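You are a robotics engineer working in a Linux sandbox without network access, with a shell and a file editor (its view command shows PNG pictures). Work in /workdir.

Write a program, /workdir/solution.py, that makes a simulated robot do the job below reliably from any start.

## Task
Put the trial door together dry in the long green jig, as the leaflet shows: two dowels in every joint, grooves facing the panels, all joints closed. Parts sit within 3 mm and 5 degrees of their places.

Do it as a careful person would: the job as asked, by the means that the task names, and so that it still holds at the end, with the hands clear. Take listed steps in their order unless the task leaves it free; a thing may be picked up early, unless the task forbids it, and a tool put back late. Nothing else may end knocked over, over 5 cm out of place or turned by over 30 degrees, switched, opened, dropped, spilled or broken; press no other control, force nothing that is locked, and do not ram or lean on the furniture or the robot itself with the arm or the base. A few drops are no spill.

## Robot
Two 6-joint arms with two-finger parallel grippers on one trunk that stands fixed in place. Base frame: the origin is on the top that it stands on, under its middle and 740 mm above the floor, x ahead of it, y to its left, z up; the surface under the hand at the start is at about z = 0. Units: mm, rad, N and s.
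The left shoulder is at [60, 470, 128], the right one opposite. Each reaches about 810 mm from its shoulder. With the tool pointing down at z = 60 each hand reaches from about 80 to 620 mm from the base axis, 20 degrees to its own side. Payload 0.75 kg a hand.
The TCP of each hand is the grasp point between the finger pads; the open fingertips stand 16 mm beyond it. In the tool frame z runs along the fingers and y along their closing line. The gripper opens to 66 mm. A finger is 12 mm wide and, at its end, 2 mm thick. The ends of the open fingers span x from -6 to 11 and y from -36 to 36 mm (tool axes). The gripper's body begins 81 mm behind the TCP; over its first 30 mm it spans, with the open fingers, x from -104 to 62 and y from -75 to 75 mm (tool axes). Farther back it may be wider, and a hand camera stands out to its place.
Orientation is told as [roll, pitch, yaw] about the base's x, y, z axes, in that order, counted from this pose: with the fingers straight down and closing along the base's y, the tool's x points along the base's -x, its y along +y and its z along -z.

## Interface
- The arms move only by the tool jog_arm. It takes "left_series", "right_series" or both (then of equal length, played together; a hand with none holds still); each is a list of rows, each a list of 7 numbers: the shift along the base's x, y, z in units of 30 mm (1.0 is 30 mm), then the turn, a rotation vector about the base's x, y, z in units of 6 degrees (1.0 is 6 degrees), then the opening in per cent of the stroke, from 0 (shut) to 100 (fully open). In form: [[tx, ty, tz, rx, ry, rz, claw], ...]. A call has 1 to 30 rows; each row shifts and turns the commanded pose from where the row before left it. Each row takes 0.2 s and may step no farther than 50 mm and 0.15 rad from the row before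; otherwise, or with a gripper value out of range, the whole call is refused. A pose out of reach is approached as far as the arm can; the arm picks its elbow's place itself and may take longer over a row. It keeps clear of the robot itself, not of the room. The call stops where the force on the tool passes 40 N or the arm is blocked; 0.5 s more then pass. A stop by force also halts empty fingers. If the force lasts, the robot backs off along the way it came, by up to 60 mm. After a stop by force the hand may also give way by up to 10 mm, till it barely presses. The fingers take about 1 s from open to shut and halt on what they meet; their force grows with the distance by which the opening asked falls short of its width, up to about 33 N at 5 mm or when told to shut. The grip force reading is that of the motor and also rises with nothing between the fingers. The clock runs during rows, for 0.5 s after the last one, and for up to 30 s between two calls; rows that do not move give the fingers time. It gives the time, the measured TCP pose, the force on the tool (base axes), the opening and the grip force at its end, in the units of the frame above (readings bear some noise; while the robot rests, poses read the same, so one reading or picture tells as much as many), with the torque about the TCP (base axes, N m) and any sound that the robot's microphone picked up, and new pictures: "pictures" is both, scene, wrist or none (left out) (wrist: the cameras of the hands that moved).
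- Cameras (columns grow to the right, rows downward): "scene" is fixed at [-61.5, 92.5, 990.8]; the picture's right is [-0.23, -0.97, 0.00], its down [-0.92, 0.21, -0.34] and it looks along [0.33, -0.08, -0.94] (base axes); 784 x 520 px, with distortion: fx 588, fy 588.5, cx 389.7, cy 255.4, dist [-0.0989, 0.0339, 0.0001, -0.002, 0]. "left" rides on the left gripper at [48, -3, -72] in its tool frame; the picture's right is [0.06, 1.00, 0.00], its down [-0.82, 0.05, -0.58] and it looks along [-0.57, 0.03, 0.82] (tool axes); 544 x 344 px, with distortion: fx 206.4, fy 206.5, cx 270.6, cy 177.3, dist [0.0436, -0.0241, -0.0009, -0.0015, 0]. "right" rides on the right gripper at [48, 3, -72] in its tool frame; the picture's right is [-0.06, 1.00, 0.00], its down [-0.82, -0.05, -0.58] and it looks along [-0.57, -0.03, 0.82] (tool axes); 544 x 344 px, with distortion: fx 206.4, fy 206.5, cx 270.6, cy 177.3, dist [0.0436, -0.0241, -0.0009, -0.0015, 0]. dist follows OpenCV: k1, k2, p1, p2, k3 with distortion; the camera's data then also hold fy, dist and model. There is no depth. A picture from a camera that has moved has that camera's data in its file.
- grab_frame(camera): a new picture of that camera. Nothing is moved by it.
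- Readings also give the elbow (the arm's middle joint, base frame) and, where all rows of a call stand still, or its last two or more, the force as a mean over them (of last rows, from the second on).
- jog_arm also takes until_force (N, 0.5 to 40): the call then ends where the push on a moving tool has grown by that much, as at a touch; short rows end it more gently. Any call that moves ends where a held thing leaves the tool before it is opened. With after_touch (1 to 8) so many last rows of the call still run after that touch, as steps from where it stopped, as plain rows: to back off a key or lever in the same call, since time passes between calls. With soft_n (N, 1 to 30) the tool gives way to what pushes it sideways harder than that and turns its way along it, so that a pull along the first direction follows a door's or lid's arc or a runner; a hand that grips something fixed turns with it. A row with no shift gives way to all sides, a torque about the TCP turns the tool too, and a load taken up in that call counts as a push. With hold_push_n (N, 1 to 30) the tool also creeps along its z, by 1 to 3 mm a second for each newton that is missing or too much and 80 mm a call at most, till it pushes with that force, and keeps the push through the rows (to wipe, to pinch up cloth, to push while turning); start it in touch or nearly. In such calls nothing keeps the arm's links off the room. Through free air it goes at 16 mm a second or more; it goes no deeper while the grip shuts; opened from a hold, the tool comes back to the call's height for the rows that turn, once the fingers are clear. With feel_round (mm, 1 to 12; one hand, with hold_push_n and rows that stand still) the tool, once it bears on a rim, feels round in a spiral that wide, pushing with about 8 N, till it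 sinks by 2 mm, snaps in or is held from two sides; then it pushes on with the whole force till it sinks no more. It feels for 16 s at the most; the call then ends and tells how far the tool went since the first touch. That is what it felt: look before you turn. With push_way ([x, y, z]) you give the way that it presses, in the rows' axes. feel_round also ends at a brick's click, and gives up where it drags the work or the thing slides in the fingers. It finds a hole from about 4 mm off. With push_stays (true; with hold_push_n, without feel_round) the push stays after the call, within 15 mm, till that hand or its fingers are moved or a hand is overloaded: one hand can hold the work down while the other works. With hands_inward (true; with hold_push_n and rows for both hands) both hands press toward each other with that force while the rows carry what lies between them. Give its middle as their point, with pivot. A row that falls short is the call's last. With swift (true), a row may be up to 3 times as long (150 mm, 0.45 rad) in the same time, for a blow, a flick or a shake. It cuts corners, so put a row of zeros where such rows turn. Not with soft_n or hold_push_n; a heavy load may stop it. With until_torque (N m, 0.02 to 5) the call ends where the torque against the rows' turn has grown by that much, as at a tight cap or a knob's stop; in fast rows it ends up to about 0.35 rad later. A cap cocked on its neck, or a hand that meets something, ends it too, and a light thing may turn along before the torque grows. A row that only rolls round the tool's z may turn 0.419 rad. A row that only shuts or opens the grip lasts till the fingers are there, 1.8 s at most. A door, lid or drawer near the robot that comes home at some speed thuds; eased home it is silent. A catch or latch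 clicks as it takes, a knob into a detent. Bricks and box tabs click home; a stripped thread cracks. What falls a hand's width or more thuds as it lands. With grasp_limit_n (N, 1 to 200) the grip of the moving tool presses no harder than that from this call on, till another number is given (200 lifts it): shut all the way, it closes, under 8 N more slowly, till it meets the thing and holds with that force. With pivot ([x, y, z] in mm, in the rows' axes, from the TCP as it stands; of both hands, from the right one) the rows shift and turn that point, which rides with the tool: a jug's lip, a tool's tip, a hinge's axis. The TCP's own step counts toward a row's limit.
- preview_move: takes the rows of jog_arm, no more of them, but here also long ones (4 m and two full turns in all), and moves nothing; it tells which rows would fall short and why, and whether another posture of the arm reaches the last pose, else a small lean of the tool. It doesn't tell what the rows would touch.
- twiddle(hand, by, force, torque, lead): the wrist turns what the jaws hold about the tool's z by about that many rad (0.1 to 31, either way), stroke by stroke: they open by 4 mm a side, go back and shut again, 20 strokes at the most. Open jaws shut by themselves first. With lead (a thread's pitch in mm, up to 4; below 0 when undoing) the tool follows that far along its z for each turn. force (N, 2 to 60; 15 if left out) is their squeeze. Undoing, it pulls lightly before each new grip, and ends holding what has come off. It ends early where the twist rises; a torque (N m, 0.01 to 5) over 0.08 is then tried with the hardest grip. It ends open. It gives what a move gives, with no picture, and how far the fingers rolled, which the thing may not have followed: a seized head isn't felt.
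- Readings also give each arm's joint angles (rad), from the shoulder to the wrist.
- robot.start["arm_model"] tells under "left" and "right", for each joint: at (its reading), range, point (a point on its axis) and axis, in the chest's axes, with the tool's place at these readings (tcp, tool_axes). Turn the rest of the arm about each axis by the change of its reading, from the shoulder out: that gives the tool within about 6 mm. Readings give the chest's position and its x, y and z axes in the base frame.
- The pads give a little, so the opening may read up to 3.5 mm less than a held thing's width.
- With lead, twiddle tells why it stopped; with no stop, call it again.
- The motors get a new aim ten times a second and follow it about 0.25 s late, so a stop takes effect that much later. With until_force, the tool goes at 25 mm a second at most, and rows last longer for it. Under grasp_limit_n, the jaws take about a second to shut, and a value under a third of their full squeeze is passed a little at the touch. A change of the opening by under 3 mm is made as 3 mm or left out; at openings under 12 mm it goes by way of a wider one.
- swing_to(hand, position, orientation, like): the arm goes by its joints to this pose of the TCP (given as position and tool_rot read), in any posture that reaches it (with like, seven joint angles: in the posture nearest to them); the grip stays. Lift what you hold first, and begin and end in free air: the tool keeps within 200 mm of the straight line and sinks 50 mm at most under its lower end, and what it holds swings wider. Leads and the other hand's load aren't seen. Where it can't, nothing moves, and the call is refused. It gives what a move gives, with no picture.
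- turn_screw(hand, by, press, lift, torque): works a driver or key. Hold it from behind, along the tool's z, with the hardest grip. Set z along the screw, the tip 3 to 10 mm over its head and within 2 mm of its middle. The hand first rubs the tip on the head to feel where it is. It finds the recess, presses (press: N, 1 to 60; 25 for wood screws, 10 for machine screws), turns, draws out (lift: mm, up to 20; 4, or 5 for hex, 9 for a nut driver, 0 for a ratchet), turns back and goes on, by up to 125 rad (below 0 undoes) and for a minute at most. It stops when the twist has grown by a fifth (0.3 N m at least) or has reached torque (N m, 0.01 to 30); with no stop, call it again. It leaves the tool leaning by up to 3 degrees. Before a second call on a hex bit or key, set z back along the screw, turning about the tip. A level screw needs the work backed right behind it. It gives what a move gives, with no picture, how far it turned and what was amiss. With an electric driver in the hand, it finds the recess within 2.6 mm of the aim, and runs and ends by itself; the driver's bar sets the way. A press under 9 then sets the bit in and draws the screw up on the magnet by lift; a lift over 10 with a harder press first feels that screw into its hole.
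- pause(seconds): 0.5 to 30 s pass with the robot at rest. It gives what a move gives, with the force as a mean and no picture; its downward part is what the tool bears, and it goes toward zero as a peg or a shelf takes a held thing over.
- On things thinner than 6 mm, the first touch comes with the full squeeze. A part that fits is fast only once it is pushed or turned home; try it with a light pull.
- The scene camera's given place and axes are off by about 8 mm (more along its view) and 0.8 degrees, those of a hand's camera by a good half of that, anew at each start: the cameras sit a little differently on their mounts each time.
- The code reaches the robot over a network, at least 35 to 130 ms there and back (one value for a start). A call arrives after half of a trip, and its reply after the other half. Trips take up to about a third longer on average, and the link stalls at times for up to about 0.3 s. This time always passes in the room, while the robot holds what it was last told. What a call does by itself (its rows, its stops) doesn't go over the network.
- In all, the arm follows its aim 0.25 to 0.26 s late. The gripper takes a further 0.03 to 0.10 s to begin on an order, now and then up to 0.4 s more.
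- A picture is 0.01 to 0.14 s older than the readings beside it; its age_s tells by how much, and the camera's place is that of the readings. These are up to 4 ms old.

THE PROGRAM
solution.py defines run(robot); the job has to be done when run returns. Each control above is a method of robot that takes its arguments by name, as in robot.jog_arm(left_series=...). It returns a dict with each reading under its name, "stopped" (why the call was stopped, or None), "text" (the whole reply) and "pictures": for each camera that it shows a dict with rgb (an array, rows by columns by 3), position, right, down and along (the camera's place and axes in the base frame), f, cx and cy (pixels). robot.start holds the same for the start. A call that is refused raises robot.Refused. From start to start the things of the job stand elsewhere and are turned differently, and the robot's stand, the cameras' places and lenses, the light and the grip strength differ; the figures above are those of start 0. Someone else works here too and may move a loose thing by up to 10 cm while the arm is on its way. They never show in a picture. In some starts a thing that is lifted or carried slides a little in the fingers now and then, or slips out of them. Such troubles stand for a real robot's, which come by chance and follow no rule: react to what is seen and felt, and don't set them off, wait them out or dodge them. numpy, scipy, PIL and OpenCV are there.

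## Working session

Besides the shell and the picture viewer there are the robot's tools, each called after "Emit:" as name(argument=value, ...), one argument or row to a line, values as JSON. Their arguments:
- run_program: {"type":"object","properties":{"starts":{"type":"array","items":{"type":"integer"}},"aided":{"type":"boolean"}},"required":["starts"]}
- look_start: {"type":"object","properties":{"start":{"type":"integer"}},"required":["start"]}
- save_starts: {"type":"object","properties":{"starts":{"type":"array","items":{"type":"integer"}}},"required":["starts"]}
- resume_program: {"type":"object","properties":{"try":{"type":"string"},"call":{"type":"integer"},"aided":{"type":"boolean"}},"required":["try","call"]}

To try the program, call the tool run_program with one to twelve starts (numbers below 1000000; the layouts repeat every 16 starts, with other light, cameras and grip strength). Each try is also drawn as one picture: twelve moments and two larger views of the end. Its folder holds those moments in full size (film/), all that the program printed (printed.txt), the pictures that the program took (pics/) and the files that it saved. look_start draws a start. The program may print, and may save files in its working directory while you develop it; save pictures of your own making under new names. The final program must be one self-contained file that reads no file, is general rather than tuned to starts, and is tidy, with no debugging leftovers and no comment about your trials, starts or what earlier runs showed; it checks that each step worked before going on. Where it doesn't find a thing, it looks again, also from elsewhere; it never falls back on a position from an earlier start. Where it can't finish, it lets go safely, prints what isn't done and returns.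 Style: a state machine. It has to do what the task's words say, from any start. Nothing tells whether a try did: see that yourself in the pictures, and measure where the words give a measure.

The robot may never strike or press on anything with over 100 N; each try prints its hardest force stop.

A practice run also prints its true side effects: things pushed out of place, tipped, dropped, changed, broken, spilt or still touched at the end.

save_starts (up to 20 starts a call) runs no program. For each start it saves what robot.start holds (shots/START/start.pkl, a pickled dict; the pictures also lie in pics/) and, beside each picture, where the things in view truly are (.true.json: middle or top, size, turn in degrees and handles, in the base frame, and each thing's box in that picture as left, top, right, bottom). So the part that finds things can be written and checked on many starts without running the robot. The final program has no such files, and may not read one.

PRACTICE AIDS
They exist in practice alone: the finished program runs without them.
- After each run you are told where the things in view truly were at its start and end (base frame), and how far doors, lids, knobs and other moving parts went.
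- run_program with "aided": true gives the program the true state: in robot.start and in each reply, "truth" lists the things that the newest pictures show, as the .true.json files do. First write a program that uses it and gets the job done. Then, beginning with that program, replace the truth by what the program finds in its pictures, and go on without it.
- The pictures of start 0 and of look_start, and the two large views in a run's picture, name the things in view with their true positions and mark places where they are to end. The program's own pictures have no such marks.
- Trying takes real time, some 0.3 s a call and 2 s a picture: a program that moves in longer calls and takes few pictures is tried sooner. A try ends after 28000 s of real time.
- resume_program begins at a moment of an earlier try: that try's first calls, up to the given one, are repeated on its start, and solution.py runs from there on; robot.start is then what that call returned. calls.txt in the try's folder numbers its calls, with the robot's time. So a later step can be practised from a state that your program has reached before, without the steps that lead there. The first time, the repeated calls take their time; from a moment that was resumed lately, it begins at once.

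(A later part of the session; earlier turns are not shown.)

```bash
cd /workdir && ls -la . src dev
```

```text
.:
total 72
drwxr-xr-x  8 agent agent  4096 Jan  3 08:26 .
drwxr-xr-x 22 root  root   4096 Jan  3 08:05 ..
drwxr-xr-x  2 agent agent  4096 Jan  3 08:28 dev
drwxr-xr-x  2 agent agent  4096 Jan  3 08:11 pics
drwxr-xr-x 22 agent agent  4096 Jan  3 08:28 runs
drwxr-xr-x 18 agent agent  4096 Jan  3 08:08 shots
-rw-r--r--  1 agent agent 36250 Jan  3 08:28 solution.py
drwxr-xr-x  2 agent agent  4096 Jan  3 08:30 src
drwxr-xr-x  3 agent agent  4096 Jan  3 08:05 start0

dev:
total 72
drwxr-xr-x 2 agent agent 4096 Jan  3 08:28 .
drwxr-xr-x 8 agent agent 4096 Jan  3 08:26 ..
-rw-r--r-- 1 agent agent 1618 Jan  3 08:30 dbg.py
-rw-r--r-- 1 agent agent  980 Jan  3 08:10 e1.py
-rw-r--r-- 1 agent agent 1596 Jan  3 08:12 e2.py
-rw-r--r-- 1 agent agent  925 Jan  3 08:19 e3.py
-rw-r--r-- 1 agent agent  806 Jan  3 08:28 e4.py
-rw-r--r-- 1 agent agent  895 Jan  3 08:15 f1.py
-rw-r--r-- 1 agent agent 3716 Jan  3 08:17 f2.py
-rw-r--r-- 1 agent agent 1100 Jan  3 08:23 kin0.py
-rw-r--r-- 1 agent agent 2125 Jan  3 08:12 lib0.py
-rw-r--r-- 1 agent agent 1607 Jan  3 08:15 model0.py
-rw-r--r-- 1 agent agent  573 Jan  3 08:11 mont.py
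-rw-r--r-- 1 agent agent 1111 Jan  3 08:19 ov.py
-rw-r--r-- 1 agent agent 1049 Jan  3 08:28 rec.py
-rw-r--r-- 1 agent agent 1425 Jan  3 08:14 util.py
-rw-r--r-- 1 agent agent 7361 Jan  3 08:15 vis0.py

src:
total 60
drwxr-xr-x 2 agent agent  4096 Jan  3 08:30 .
drwxr-xr-x 8 agent agent  4096 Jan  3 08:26 ..
-rw-r--r-- 1 agent agent  4532 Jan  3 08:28 a_core.py
-rw-r--r-- 1 agent agent  7700 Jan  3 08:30 b_shapes.py
-rw-r--r-- 1 agent agent 18395 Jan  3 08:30 c_vision.py
-rw-r--r-- 1 agent agent  4439 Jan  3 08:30 d_find.py
-rw-r--r-- 1 agent agent  5319 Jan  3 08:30 e_motion.py
```

```bash
cd /workdir && cat src/a_core.py src/b_shapes.py
```

```text
"""Dry assembly of the trial door: two rails, three uprights, two panels and twelve dowels.

The shapes of the parts are known; their places are found in pictures.  One Kalman filter holds
the poses of all things together with the errors of the arms' joints and of the cameras' mounts,
and every picture refines it by the edges that it shows.  A state machine works down the leaflet.
Units are mm and rad.  Poses are 4 x 4 matrices in the base frame.
"""
import cv2
import numpy as np
from numpy.linalg import inv, norm
from scipy.spatial.transform import Rotation

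# ---------------------------------------------------------------------------------- geometry

X, Y, Z = np.eye(3)
DEG = np.pi / 180


def rot(vector):
    return cv2.Rodrigues(np.asarray(vector, float))[0]


def rotvec(matrix):
    return Rotation.from_matrix(matrix[:3, :3]).as_rotvec()


def pose(position=(0, 0, 0), rotation=np.eye(3)):
    T = np.eye(4)
    T[:3, :3], T[:3, 3] = rotation, position
    return T


def turn(vector, about=(0, 0, 0)):
    return pose(about - rot(vector) @ about, rot(vector))


def apply(T, points):
    return points @ T[:3, :3].T + T[:3, 3]


def adjoint(T):
    """Takes a small shift and turn from T's own axes into those that T is given in."""
    A = np.kron(np.eye(2), T[:3, :3])
    A[:3, 3:] = np.cross(T[:3, 3], T[:3, :3].T).T
    return A


def difference(goal, now):
    """The shift and the turn, in base axes, that lead from one pose to another."""
    return np.r_[goal[:3, 3] - now[:3, 3], rotvec(goal[:3, :3] @ now[:3, :3].T)]


def blend(start, end, share):
    d = difference(end, start) * share
    return pose(start[:3, 3] + d[:3], rot(d[3:]) @ start[:3, :3])


def unit(v):
    return v / (norm(v, axis=-1, keepdims=True) + 1e-12)


# -------------------------------------------------------------------------------- kinematics

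SIDE = {"left": 1, "right": -1}
TOOL_DOWN = np.diag([-1.0, 1.0, -1.0])
UPPER_ARM, FOREARM, HAND = np.array([60.0, 0, 300]), 300.0, 199.7


def shoulder(hand):
    return np.array([60.0, 470 * SIDE[hand], 128])


def forward(hand, q):
    """The tool's pose, and for each of the six joints the twist of its axis (as columns)."""
    roll = -SIDE[hand] * Z
    links = (0 * Z, UPPER_ARM, FOREARM * Z, 0 * Z, 0 * Z, HAND * Z)
    point, R, points, axes = shoulder(hand), np.eye(3), [], []
    for axis, angle, link in zip((roll, Y, Y, roll, Y, roll), q, links):
        points.append(point)
        axes.append(R @ axis)
        R = R @ rot(axis * angle)
        point = point + R @ link
    return pose(point, R), np.c_[np.cross(points, axes), axes].T


def inverse(hand, T):
    """Joint angles for a tool pose, elbow up; the arm is stretched toward what it cannot reach."""
    sign, upper = -SIDE[hand], norm(UPPER_ARM)
    wrist = T[:3, 3] - HAND * T[:3, 2] - shoulder(hand)
    bend = np.arccos(np.clip((wrist @ wrist - upper**2 - FOREARM**2) / (2 * upper * FOREARM), -1, 1))
    waist = np.arctan2(wrist[1], wrist[0])
    lean = np.arctan2(norm(wrist[:2]), wrist[2])
    lean -= np.arctan2(FOREARM * np.sin(bend), upper + FOREARM * np.cos(bend))
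    crank = np.arctan2(UPPER_ARM[0], UPPER_ARM[2])
    R = (rot(Z * waist) @ rot(Y * (lean + bend))).T @ T[:3, :3]
    return np.array([sign * waist, lean - crank, bend + crank, sign * np.arctan2(R[1, 2], R[0, 2]),
                     np.arccos(np.clip(R[2, 2], -1, 1)), sign * np.arctan2(R[2, 1], -R[2, 0])])


def reachable(hand, T):
    """Whether the arm has reach to spare at a pose, and its elbow stays over the bench."""
    q = inverse(hand, T)
    elbow = rot(-SIDE[hand] * Z * q[0]) @ rot(Y * q[1]) @ UPPER_ARM
    return q[2] > 36 * DEG and elbow[1] * SIDE[hand] < 32 and 12 * DEG < q[4] < 121 * DEG and abs(q[5]) < 165 * DEG


def read_pose(reply, hand):
    tilt = Rotation.from_euler("xyz", reply[hand + "_tool_rot"]).as_matrix()
    return pose(reply[hand + "_position"], tilt @ TOOL_DOWN)


def read_posture(reply, hand):
    """The joint readings, refined by the finer reading of the tool's pose."""
    q = np.delete(reply[hand + "_joint angles"], 2)
    tool, axes = forward(hand, q)
    weight = np.repeat([1 / 150, 2.0], 3)
    J = adjoint(pose(-tool[:3, 3])) @ axes * weight[:, None]
    return q + np.linalg.solve(J.T @ J + np.eye(6), J.T @ (weight * difference(read_pose(reply, hand), tool)))


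def pointing(heading, tilt=0.0):
    """The tool's axes when its camera looks toward a heading and the fingers are tilted that way too."""
    return rot(Z * heading * DEG) @ rot(-Y * tilt * DEG) @ TOOL_DOWN


# ------------------------------------------------------------------------------------ shapes
# A shape's origin is the middle of its underside: x is through the door, y along it and z up.

THICK, WIDE, GROOVE_DEEP = 12.0, 42.0, 5.0
RAIL_LONG, UPRIGHT_LONG = 346.0, 180.0
PANEL_THICK, PANEL_WIDE, PANEL_HIGH = 5.0, 118.0, 188.0
DOWEL_THICK, DOWEL_LONG = 6.0, 30.0
JOINTS, HOLES = (152.0, 0.0, -152.0), (10.0, -10.0)
JIG_FLOOR, JIG_TOP = 8.3, 35.4
RACK_TOP, RACK_FLOOR, RACK_PITCH = 19.4, 12.5, 28.0

BENCH, WOOD, GREEN, WHITE, GREY, SAGE, HOLE, BEECH, VAGUE = range(9)
COLOURS = np.array([(165, 125, 95), (195, 142, 80), (110, 150, 115), (240, 232, 222), (160, 152, 145),
                    (145, 170, 130), (40, 30, 20), (230, 190, 140), (0, 0, 0)], float)


def box(paint, x, y, z):
    """Each extent is a pair of limits, or one number for a half width about zero."""
    return np.array([np.sort(e) if np.ndim(e) else (-e, e) for e in (x, y, z)], float).T, paint


def hole(y, z):
    return y, z - 0.05, z + 0.05, DOWEL_THICK / 2, HOLE


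class Shape:
    """Boxes and upright cylinders (y, bottom, top, radius, paint), with points along their edges."""

    def __init__(self, paint, boxes=(), pegs=()):
        self.paint, self.boxes, self.pegs = paint, list(boxes), list(pegs)
        limits = [b for b, _ in boxes] + [box(0, r, (y - r, y + r), (a, b))[0] for y, a, b, r, _ in pegs]
        self.limits = np.array([np.min(limits, (0, 1)), np.max(limits, (0, 1))])
        self.size = self.limits[1] - self.limits[0]
        self.footprint = np.ptp([b for b, p in boxes if p == paint] or limits, (0, 1))[:2]
        self.corners = np.stack(np.meshgrid(*self.limits.T), -1).reshape(-1, 3)
        points, ways = [], []
        for (low, high), _ in boxes:
            for axis in range(3):
                count = int((high - low)[axis] / 1.5)
                for u, v in ((0, 0), (0, 1), (1, 0), (1, 1)):
                    share = np.c_[(np.arange(count) + 0.5) / max(count, 1), np.full((count, 2), (u, v))]
                    points.append(low + np.roll(share, axis, 1) * (high - low))
                    ways.append(np.tile(np.eye(3)[axis], (count, 1)))
        ring = np.array([rot(Z * a) @ X for a in np.arange(24) * 15 * DEG])
        for y, _, top, radius, colour in pegs:
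            if colour == HOLE:
                points.append(ring * radius + (0, y, top))
                ways.append(np.cross(Z, ring))
        self.points = np.vstack(points + [np.zeros((0, 3))])
        self.ways = np.vstack(ways + [np.zeros((0, 3))])

    def edges(self, eye):
        """Points on the edges and their directions; a dowel's outline depends on the eye's place."""
        points, ways = [self.points], [self.ways]
        for y, bottom, top, radius, colour in self.pegs:
            if colour == HOLE:
                continue
            toward = (eye - y * Y) * (1, 1, 0)
            half = np.arccos(min(radius / norm(toward), 1))
            heights = np.arange(bottom + 1, top - 0.5, 0.7)[:, None]
            for angle in (half, -half):
                points.append(y * Y + rot(Z * angle) @ unit(toward) * radius * 1.001 + heights * Z)
                ways.append(np.tile(Z, (len(heights), 1)))
            ring = np.array([rot(Z * a) @ unit(toward) for a in np.linspace(-1.2, 1.2, 9)])
            for level, sign in ((top, -1), (bottom, 1)):
                points.append(sign * ring * radius + (0, y, level))
                ways.append(np.cross(Z, ring))
        return np.vstack(points), np.vstack(ways)

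    def cast(self, eye, rays):
        """For each ray: how far along it the shape is hit, the paint there and the face's axis."""
        slope = 1 / np.where(np.abs(rays) < 1e-9, 1e-9, rays)
        depth, paint, face = np.full(len(rays), np.inf), np.zeros(len(rays), int), np.zeros(len(rays), int)

        def slabs(limits, rows):
            a, b = (limits[0] - eye) * slope[rows], (limits[1] - eye) * slope[rows]
            return np.minimum(a, b), np.maximum(a, b)

        def enter(near, far, colour):
            first = near.max(1)
            hit = (first < far.min(1)) & (first > 0) & (first < depth[rows])
            depth[rows[hit]], paint[rows[hit]], face[rows[hit]] = first[hit], colour, near.argmax(1)[hit]

        near, far = slabs(self.limits, slice(None))
        rows = np.flatnonzero(np.maximum(near.max(1), 0) < far.min(1))
        if len(rows):
            for limits, colour in self.boxes:
                enter(*slabs(limits, rows), colour)
            for y, bottom, top, radius, colour in self.pegs:
                near, far = slabs(np.array([bottom * Z, top * Z]), rows)
                flat, off = rays[rows, :2], eye[:2] - (0, y)
                a, b = (flat**2).sum(1) + 1e-12, flat @ off
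                root = np.sqrt(np.maximum(b * b - a * (off @ off - radius**2), 0))
                near[:, :2], far[:, :2] = ((-b - root) / a)[:, None], ((-b + root) / a)[:, None]
                enter(near, far, colour)
        return depth, paint, face


def rail_shape(groove_up):
    half = RAIL_LONG / 2
    cheeks = [box(WHITE, (3 * s, 6 * s), half, (0, WIDE)) for s in (1, -1)]
    if not groove_up:
        return Shape(WHITE, cheeks + [box(WHITE, 3, half, (GROOVE_DEEP, WIDE))])
    return Shape(WHITE, cheeks + [box(GREY, 3, half, (0, WIDE - GROOVE_DEEP))],
                 [hole(y + dy, WIDE) for y in JOINTS for dy in HOLES])


def upright_shape(grooves):
    """A muntin has two grooves; a stile has one, on its +y side."""
    half = WIDE / 2
    core = (-half + GROOVE_DEEP * (grooves == 2), half - GROOVE_DEEP)
    cheeks = [box(WHITE, (3 * s, 6 * s), half, (0, UPRIGHT_LONG)) for s in (1, -1)]
    return Shape(WHITE, cheeks + [box(WHITE, 3, core, (0, UPRIGHT_LONG))],
                 [hole(y, UPRIGHT_LONG) for y in HOLES])


JIG = Shape(GREEN, [box(GREEN, 20.2, 200.2, (JIG_FLOOR, JIG_TOP)), box(WOOD, 39.5, 200.2, (0, JIG_FLOOR))]
            + [box(VAGUE, x, y, (JIG_TOP, JIG_TOP + 0.1))
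               for x, y in ((8.3, 175), (20, (174, 177.5)), (20, (-174, -177.5)))])
RACK = Shape(WOOD, [box(WOOD, 12, 175.5, (0, RACK_TOP))])
LOWER_RAIL, UPPER_RAIL = rail_shape(True), rail_shape(False)
STILE, MUNTIN = upright_shape(1), upright_shape(2)
PANEL = Shape(SAGE, [box(SAGE, PANEL_THICK / 2, PANEL_WIDE / 2, (0, PANEL_HIGH))])
DOWEL = Shape(BEECH, pegs=[(0, 0.7, DOWEL_LONG - 0.7, DOWEL_THICK / 2, BEECH)])

# The outline of the finger on the +y side as its camera sees it, from the pad's plane, in tool axes.
FINGER = np.array([(15.5, 14.6, -20), (8.2, 0.7, 16), (8.2, 0, 16), (-2, 0, 16), (-13.2, 3.1, -20)])
FINGERTIP = np.array([3.0, 0, 16])


def finger_outline(sign, opening):
    return (FINGER + Y * opening / 2) * (1, sign, 1)


def arm_hulls(hand, q, opening):
    """Sets of points in the base frame whose convex hulls cover an arm."""
    tool, root = forward(hand, q)[0], shoulder(hand)
    elbow = root + rot(-SIDE[hand] * Z * q[0]) @ rot(Y * q[1]) @ UPPER_ARM
    joints = [root * (1, 1, 0.3), root, elbow, apply(tool, -HAND * Z), apply(tool, -140 * Z)]
    ball = 55 * unit(np.mgrid[-1:2, -1:2, -1:2].reshape(3, -1).T)
    hulls = [np.vstack([a + ball, b + ball]) for a, b in zip(joints, joints[1:])]

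    def corners(x, y, z):
        return apply(tool, np.stack(np.meshgrid(x, y, z), -1).reshape(-1, 3))

    for sign in (1, -1):
        sections = (((-2, 8), (0, 1), 16), ((-22, 24), (4, 23), -45), ((-22, 24), (4, 26), -81))
        hulls.append(np.vstack([corners(x, sign * (np.array(y) + opening / 2), z) for x, y, z in sections]))
    return hulls + [corners((-25, 25), (-75, 75), (-81, -111)), corners((-110, 0), (-32, 32), (-81, -160)),
                    corners((0, 64), (-14, 14), (-62, -111))]
```

```bash
cd /workdir && cat src/c_vision.py
```

```text
# ------------------------------------------------------------------------------------ vision

def tone(rgb):
    """Brightness and two colour contrasts, as logarithms: light and colour cast only shift them."""
    mix = np.float32([[0.2, 1.5, 0], [0.2, -1.5, 1.5], [0.2, 0, -1.5]])
    return np.log(np.asarray(rgb, np.float32) + 12) @ mix


def sample(image, spots):
    """The image's values at a two-dimensional array of pixel places."""
    return cv2.remap(image, spots.astype(np.float32), None, cv2.INTER_LINEAR, borderMode=cv2.BORDER_REPLICATE)


class Picture:
    """A camera's picture, with the arms' postures and openings at that time."""

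    def __init__(self, camera, data, reply):
        self.rgb, self.hand = np.ascontiguousarray(data["rgb"]), camera if camera in SIDE else None
        self.q = {hand: read_posture(reply, hand) for hand in SIDE}
        self.opening = {hand: reply[hand + "_grip_width"] for hand in SIDE}
        self.focal = np.array([data["f"], data.get("fy", data["f"])])
        self.centre = np.array([data["cx"], data["cy"]])
        self.dist = np.array(data.get("dist", np.zeros(5)), float)
        axes = np.array([data["right"], data["down"], data["along"]]).T
        self.told = pose(data["position"], Rotation.from_matrix(axes).as_matrix())
        self.sharp = cv2.GaussianBlur(self.rgb.astype(np.float32), (0, 0), 0.6)
        self.tones = {blur: tone(cv2.GaussianBlur(self.sharp, (0, 0), blur)) for blur in (1, 2)}
        self.free = None

    def cover(self, image, hulls):
        """Fills in the outlines of convex sets of points that are given in the camera's axes."""
        for hull in hulls:
            points = ((hull + hull[:, None]) / 2).reshape(-1, 3)
            points = points[points[:, 2] > 10]
            if len(points):
                cv2.fillConvexPoly(image, cv2.convexHull(np.int32(np.round(self.pixels(points)))), 1)
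        return image

    def shows(self, spots):
        u, v = np.moveaxis(np.round(spots).astype(int), -1, 0)
        return self.free[np.clip(v, 0, self.free.shape[0] - 1), np.clip(u, 0, self.free.shape[1] - 1)]

    def pixels(self, points):
        """Where points that are given in the camera's axes appear."""
        x, y = np.moveaxis(points[..., :2] / np.maximum(points[..., 2:], 1e-3), -1, 0)
        k1, k2, p1, p2, k3 = self.dist
        r2 = np.minimum(x * x + y * y, 2.9)
        scale = 1 + r2 * (k1 + r2 * (k2 + r2 * k3)) + 2 * np.clip(p1 * y + p2 * x, -0.05, 0.05)
        return np.stack([x * scale + p2 * r2, y * scale + p1 * r2], -1) * self.focal + self.centre

    def rays(self, spots):
        matrix = np.diag([*self.focal, 1.0])
        matrix[:2, 2] = self.centre
        flat = cv2.undistortPointsIter(spots.reshape(-1, 1, 2), matrix, self.dist, None, None, (3, 25, 1e-3))
        return np.c_[flat[:, 0], np.ones(len(flat))]

    def contrast(self, spots, normals, steps, blur):
        """How well edges at these places (one row for each guess) show the expected steps in tone."""
        reach = normals * (blur + 0.5)
        change = sample(self.tones[blur], spots + reach) - sample(self.tones[blur], spots - reach)
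        return np.where(self.shows(spots), np.tanh((change * steps).sum(-1) / 0.25), 0.15).mean(-1)

    def find_edges(self, spots, normals, steps, reach):
        """For each spot: how far along its normal the expected edge lies, and whether there is one."""
        offsets = np.arange(-np.ceil(reach) - 1.5, np.ceil(reach) + 1.6, 0.5)
        line = spots[:, None] + normals[:, None] * offsets[:, None]
        along = normals[:, None, ::-1] * (1, -1)
        profile = sum(sample(self.sharp, line + along * k) for k in (-0.8, 0, 0.8)) / 3
        tones = tone(profile)
        step = ((tones[:, 5:-1] - tones[:, 1:-5]) * steps[:, None]).sum(2)
        slope = norm(profile[:, 3:-1] - profile[:, 1:-3], axis=2)
        before, here, after = slope[:, :-2], slope[:, 1:-1], slope[:, 2:]
        peak = (here >= before) & (here > after) & (here > 5) & (step > 0.04)
        score = peak * np.minimum(step, 0.25) * np.exp(-0.5 * (offsets[3:-3] / reach) ** 2)
        best = np.arange(len(spots)), score.argmax(1)
        fine = (before - after)[best] / np.minimum((before - 2 * here + after)[best], -1e-6)
        return offsets[3:-3][best[1]] + 0.25 * np.clip(fine, -1, 1), score[best] > 0


class Unknown:
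    """Six numbers of the filter's state: a pose, corrected in its own axes, or six joint errors."""

    def __init__(self, value, first):
        self.value, self.rows = value, slice(first, first + 6)

    def corrected(self, change):
        d = change[self.rows]
        return self.value + d if self.value.ndim == 1 else self.value @ pose(d[:3], rot(d[3:]))


class Body:
    """A thing of the job.  Its place is given in the tool's axes while a hand holds it."""

    def __init__(self, shape, place):
        self.shape, self.place = shape, place
        self.hand = None
        self.veiled = 0.0  # a holder may hide it up to this height


class World:
    """What is known of the things, of the arms' errors and of the cameras' mounts."""

    OFFSET = np.array([1.2, 1.2, 1.2, 3, 3, 3]) * DEG
    DRIFT = np.array([0.06, 0.06, 0.06, 0.1, 0.1, 0.1]) * DEG
    JITTER = np.array([0.035, 0.035, 0.04, 0.06, 0.06, 0.06]) * DEG

    def __init__(self, scene, mounts, postures):
        self.unknowns, self.cov, self.bodies = [], np.zeros((0, 0)), []
        self.random = np.random.default_rng(0)
        self.q = dict(postures)
        self.scene = self.unknown(scene, [8, 8, 14] + [DEG] * 3)
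        self.mount = {h: self.unknown(mounts[h], [4, 4, 6] + [0.3 * DEG] * 3) for h in SIDE}
        self.errors = {h: [self.unknown(np.zeros(6), spread) for spread in (self.OFFSET, self.DRIFT, self.JITTER)]
                       for h in SIDE}

    def unknown(self, value, spread):
        self.unknowns.append(Unknown(value, len(self.cov)))
        self.cov = np.pad(self.cov, (0, 6))
        self.cov[-6:, -6:] = np.diag(np.square(spread))
        return self.unknowns[-1]

    def add(self, shape, place, spread):
        self.bodies.append(Body(shape, self.unknown(place, spread)))
        return self.bodies[-1]

    def state(self):
        return {u: u.value for u in self.unknowns}, self.cov.copy(), dict(self.q), list(self.bodies)

    def restore(self, state):
        values, cov, q, bodies = state
        self.unknowns, self.cov, self.q, self.bodies = list(values), cov.copy(), dict(q), list(bodies)
        for unknown, value in values.items():
            unknown.value = value

    def fade(self, unknown, keep, added):
        self.cov[unknown.rows] *= np.reshape(keep, (-1, 1))
        self.cov[:, unknown.rows] *= keep
        self.cov[unknown.rows, unknown.rows] += added

    def moved(self, hand, q):
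        """Takes a new posture of an arm; its small errors change with the way it has gone."""
        if np.array_equal(q, self.q[hand]):
            return
        _, drift, jitter = self.errors[hand]
        change = np.abs(q - self.q[hand])
        for error, spread, keep in ((drift, self.DRIFT, np.exp(-norm(change) / 0.5 - change / 0.05)),
                                    (jitter, self.JITTER, np.exp(-change / 0.001))):
            error.value = error.value * keep
            self.fade(error, keep, np.diag(spread**2 * (1 - keep**2)))
        self.q[hand] = q

    def loosen(self, body, spread, about=(0, 0, 0), keep=1.0):
        """Allows that a body has shifted and turned, in its own axes, about a point of it."""
        A = adjoint(pose(about))
        self.fade(body.place, keep, A @ np.diag(np.square(spread)) @ A.T)

    def put(self, body, place, spread, hand=None, about=(0, 0, 0)):
        """Sets a body down at a place, or into a hand."""
        body.hand, body.veiled = hand, 0.0
        body.place.value = inv(self.tool(hand)) @ place if hand else place
        self.loosen(body, spread, about, keep=0.0)

    def joint_error(self, hand):
        return sum(error.value for error in self.errors[hand])

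    def tool(self, hand):
        return forward(hand, self.q[hand] + self.joint_error(hand))[0]

    def place(self, body):
        return self.tool(body.hand) @ body.place.value if body.hand else body.place.value

    def chain(self, hand, unknown):
        """A pose in the base frame, and its twist for a change of each number of the state."""
        A, T = np.zeros((6, len(self.cov))), unknown.value
        if hand:
            tool, axes = forward(hand, self.q[hand] + self.joint_error(hand))
            T = tool @ T
            for error in self.errors[hand]:
                A[:, error.rows] = axes
        A[:, unknown.rows] = adjoint(T)
        return T, A

    def camera(self, picture):
        for hand in SIDE:
            self.moved(hand, picture.q[hand])
        return self.chain(picture.hand, self.mount.get(picture.hand, self.scene))

    def mask(self, picture):
        """Marks the pixels that the robot does not cover."""
        robot, view = np.zeros(picture.rgb.shape[:2], np.uint8), inv(self.camera(picture)[0])
        for hand, opening in picture.opening.items():
            if hand != picture.hand:
                hulls = arm_hulls(hand, self.q[hand] + self.joint_error(hand), opening)
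                picture.cover(robot, [apply(view, hull) for hull in hulls])
                continue
            for sign in (1, -1):
                line = picture.pixels(apply(inv(self.mount[hand].value), finger_outline(sign, opening)))
                base, low = line[0] - (0, 6), line[-1] + 3 * (line[-1] - line[-2])
                outline = [base + (sign * 600, 0), base, *line, low, low + (sign * 600, 0)]
                cv2.fillPoly(robot, [np.int32(np.round(outline))], 1)
        robot[[0, -1]] = robot[:, [0, -1]] = 1
        picture.free = cv2.dilate(robot, cv2.getStructuringElement(cv2.MORPH_ELLIPSE, (7, 7))) == 0
        return picture

    def view(self, picture, body):
        """A body's pose in the camera's axes, and its twist in its own axes for each number of the state."""
        (camera, by_camera), (place, by_place) = self.camera(picture), self.chain(body.hand, body.place)
        return inv(camera) @ place, adjoint(inv(place)) @ (by_place - by_camera)

    def cast(self, eye, rays):
        """Depth, paint and expected tone of what the rays hit."""
        depth = np.where(rays[:, 2] < -1e-3, (eye[2] + 5) / np.maximum(-rays[:, 2], 1e-3), 1e6)
        paint, light = np.full(len(rays), BENCH), np.ones(len(rays))
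        for body in self.bodies:
            T = self.place(body)
            far, colour, face = body.shape.cast(apply(inv(T), eye), rays @ T[:3, :3])
            hit = far < depth
            depth[hit], paint[hit], light[hit] = far[hit], colour[hit], 0.6 + 0.4 * np.abs(T[2, face[hit]])
        return depth, paint, tone(COLOURS[paint] * light[:, None])

    def outline(self, picture, body):
        """The points on a body's edges that should show well, with their normals and steps in tone."""
        camera, view = self.camera(picture)[0], self.view(picture, body)[0]
        points, ways = body.shape.edges(inv(view)[:3, 3])
        seen = apply(view, points)
        spots = picture.pixels(seen)
        along = picture.pixels(apply(view, points + 0.2 * ways)) - spots
        normals = unit(along)[:, ::-1] * (1, -1)
        rows = np.flatnonzero((seen[:, 2] > 20) & (norm(seen[:, :2], axis=1) < 1.5 * seen[:, 2])
                              & picture.shows(spots))
        rows = rows[self.cast(camera[:3, 3], seen[rows] @ camera[:3, :3].T)[0] > 1 - 0.3 / seen[rows, 2]]
        cells = np.c_[np.round(spots[rows] / (1.5 if body.shape is DOWEL else 2.5)), np.round(ways[rows])]
        rows = rows[np.unique(cells, axis=0, return_index=True)[1]]
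        if not len(rows):
            return points[rows], normals[rows], np.zeros((0, 3))
        beside = spots[rows] + normals[rows] * np.array([-2.2, -0.3, 0.3, 2.2])[:, None, None]
        depth, paint, tones = self.cast(camera[:3, 3], picture.rays(beside) @ camera[:3, :3].T)
        tones, paint = tones.reshape(4, -1, 3), paint.reshape(4, -1)
        before, size, after = norm(np.diff(tones, axis=0), axis=2)
        good = (size > 0.12) & (np.maximum(before, after) < 0.6 * size) & (paint != VAGUE).all(0)
        good &= apply(camera, seen[rows])[:, 2] > body.veiled + 3
        return points[rows[good]], normals[rows[good]], unit(tones[2] - tones[1])[good]

    @staticmethod
    def flow(picture, view, points):
        """Where a body's points appear, and how that changes with a twist of the body."""
        spots = picture.pixels(apply(view, points))
        moved = np.stack([points + 0.01 * e for e in np.eye(3)] + [points + np.cross(1e-4 * e, points)
                                                                   for e in np.eye(3)])
        change = (picture.pixels(apply(view, moved)) - spots) / np.repeat([0.01, 1e-4], 3)[:, None, None]
        return spots, np.moveaxis(change, 0, -1)

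    def search(self, picture, spots, flow, normals, steps, cov):
        """The twist, among those that the filter allows, that lays the outline best on the picture."""
        rows = self.random.permutation(len(spots))[:400]
        spots, flow, normals, steps = spots[rows], flow[rows], normals[rows], steps[rows]
        root = np.linalg.cholesky(cov + 1e-14 * np.eye(6))
        flow = np.float32(flow @ root).reshape(-1, 6).T
        guesses = self.random.normal(size=(2500, 6)) * self.random.uniform(0.2, 1.5, (2500, 1))
        for blur in (2, 2, 2, 1, 1, 1):
            moved = np.float32(spots) + (np.float32(guesses) @ flow).reshape(len(guesses), -1, 2)
            score = picture.contrast(moved, np.float32(normals), steps, blur) - 0.004 * (guesses**2).sum(1)
            best = guesses[np.argsort(-score)[:20]]
            scatter = self.random.normal(size=(300, 20)) @ (best - best.mean(0)) / 8
            guesses = np.vstack([best, best[self.random.integers(0, 6, 300)] + scatter])
        return root @ best[0]

    def observe(self, picture, body, need=0.5):
        """Fits a body to a picture.  Tells the share of its outline that was found, and the outline's size.

        The filter takes the fit only if that share is as large as needed.
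        """
        view, A = self.view(picture, body)
        start = [Unknown(u.value, u.rows.start) for u in self.unknowns]
        gain, shift = self.cov @ A.T, np.zeros(6)
        cov = A @ gain
        points, normals, steps = self.outline(picture, body)
        if len(points) < 8:
            return 0.0, 0
        slack = adjoint(pose(points.mean(0))) * np.repeat([0.1, 0.001], 3)
        cov += slack @ slack.T
        spots, flow = self.flow(picture, view, points)
        doubt = np.sqrt(np.percentile(np.einsum("nik,kl,nil->n", flow, cov, flow), 80))

        def settle(twist):
            change = gain @ np.linalg.solve(cov, twist)
            for unknown, was in zip(self.unknowns, start):
                unknown.value = was.corrected(change)

        if doubt > 1.3:
            shift = self.search(picture, spots, flow, normals, steps, cov)
        for reach in (3, 2, 1.5):
            if doubt > 1.3 and reach != 2:
                settle(shift)
                points, normals, steps = self.outline(picture, body)
                if len(points) < 8:
                    settle(0 * shift)
                    return 0.0, 0
            spots, flow = self.flow(picture, view @ pose(shift[:3], rot(shift[3:])), points)
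            offset, found = picture.find_edges(spots, normals, steps, reach)
            J = np.einsum("ni,nik->nk", normals, flow)
            target = offset + J @ shift
            for _ in range(6):
                weight = found / (1 + ((target - J @ shift) / (0.3 * reach)) ** 2) / 0.8**2
                information = J.T @ (J * weight[:, None])
                shift = np.linalg.solve(information + inv(cov), J.T @ (weight * target))
        share = np.mean(found & (np.abs(target - J @ shift) < 0.8))
        settle(shift * (share >= need))
        if share >= need:
            self.cov -= gain @ np.linalg.solve(np.eye(6) + information @ cov, information) @ gain.T
            self.cov = (self.cov + self.cov.T) / 2
        return share, len(points)

    def see_fingers(self, picture):
        """Finds how a camera sits on its hand from the outline of the open fingers."""
        mount, share = self.mount[picture.hand], np.linspace(0.15, 0.85, 12)[:, None]
        points, ways, signs = [], [], []
        for sign in (1, -1):
            back, ridge, front, rear, low = finger_outline(sign, picture.opening[picture.hand])
            for a, b in (((back + ridge) / 2, ridge), (front, rear), (rear, (rear + low) / 2)):
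                points.append(a + share * (b - a))
                ways.append(np.tile(sign * unit(b - a), (len(share), 1)))
        points, ways = np.vstack(points), np.vstack(ways)
        view, A = inv(mount.value), -adjoint(mount.value)
        gain = self.cov[:, mount.rows] @ A.T
        cov = A @ gain[mount.rows] + np.diag(np.repeat([0.1, 0.002], 3) ** 2)
        spots, flow = self.flow(picture, view, points)
        normals = unit(picture.pixels(apply(view, points + ways)) - spots)[:, ::-1] * (-1, 1)
        steps = np.tile(np.float32([1, 0, 0]), (len(points), 1))
        picture.free = np.ones(picture.rgb.shape[:2], bool)
        shift = self.search(picture, spots, flow, normals, steps, cov)
        for reach in (3, 2, 1.5):
            spots, flow = self.flow(picture, view @ pose(shift[:3], rot(shift[3:])), points)
            offset, found = picture.find_edges(spots, normals, steps, reach)
            J = np.einsum("ni,nik->nk", normals, flow)
            target = offset + J @ shift
            for _ in range(6):
                weight = found / (1 + ((target - J @ shift) / (0.3 * reach)) ** 2) / 0.8**2
                information = J.T @ (J * weight[:, None])
                shift = np.linalg.solve(information + inv(cov), J.T @ (weight * target))
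        share = np.mean(found & (np.abs(target - J @ shift) < 0.8))
        if share >= 0.6:
            change = gain @ np.linalg.solve(cov, shift)
            for unknown in self.unknowns:
                unknown.value = unknown.corrected(change)
            self.cov -= gain @ np.linalg.solve(np.eye(6) + information @ cov, information) @ gain.T
        self.debug = (target - J @ shift), found
        return share
```

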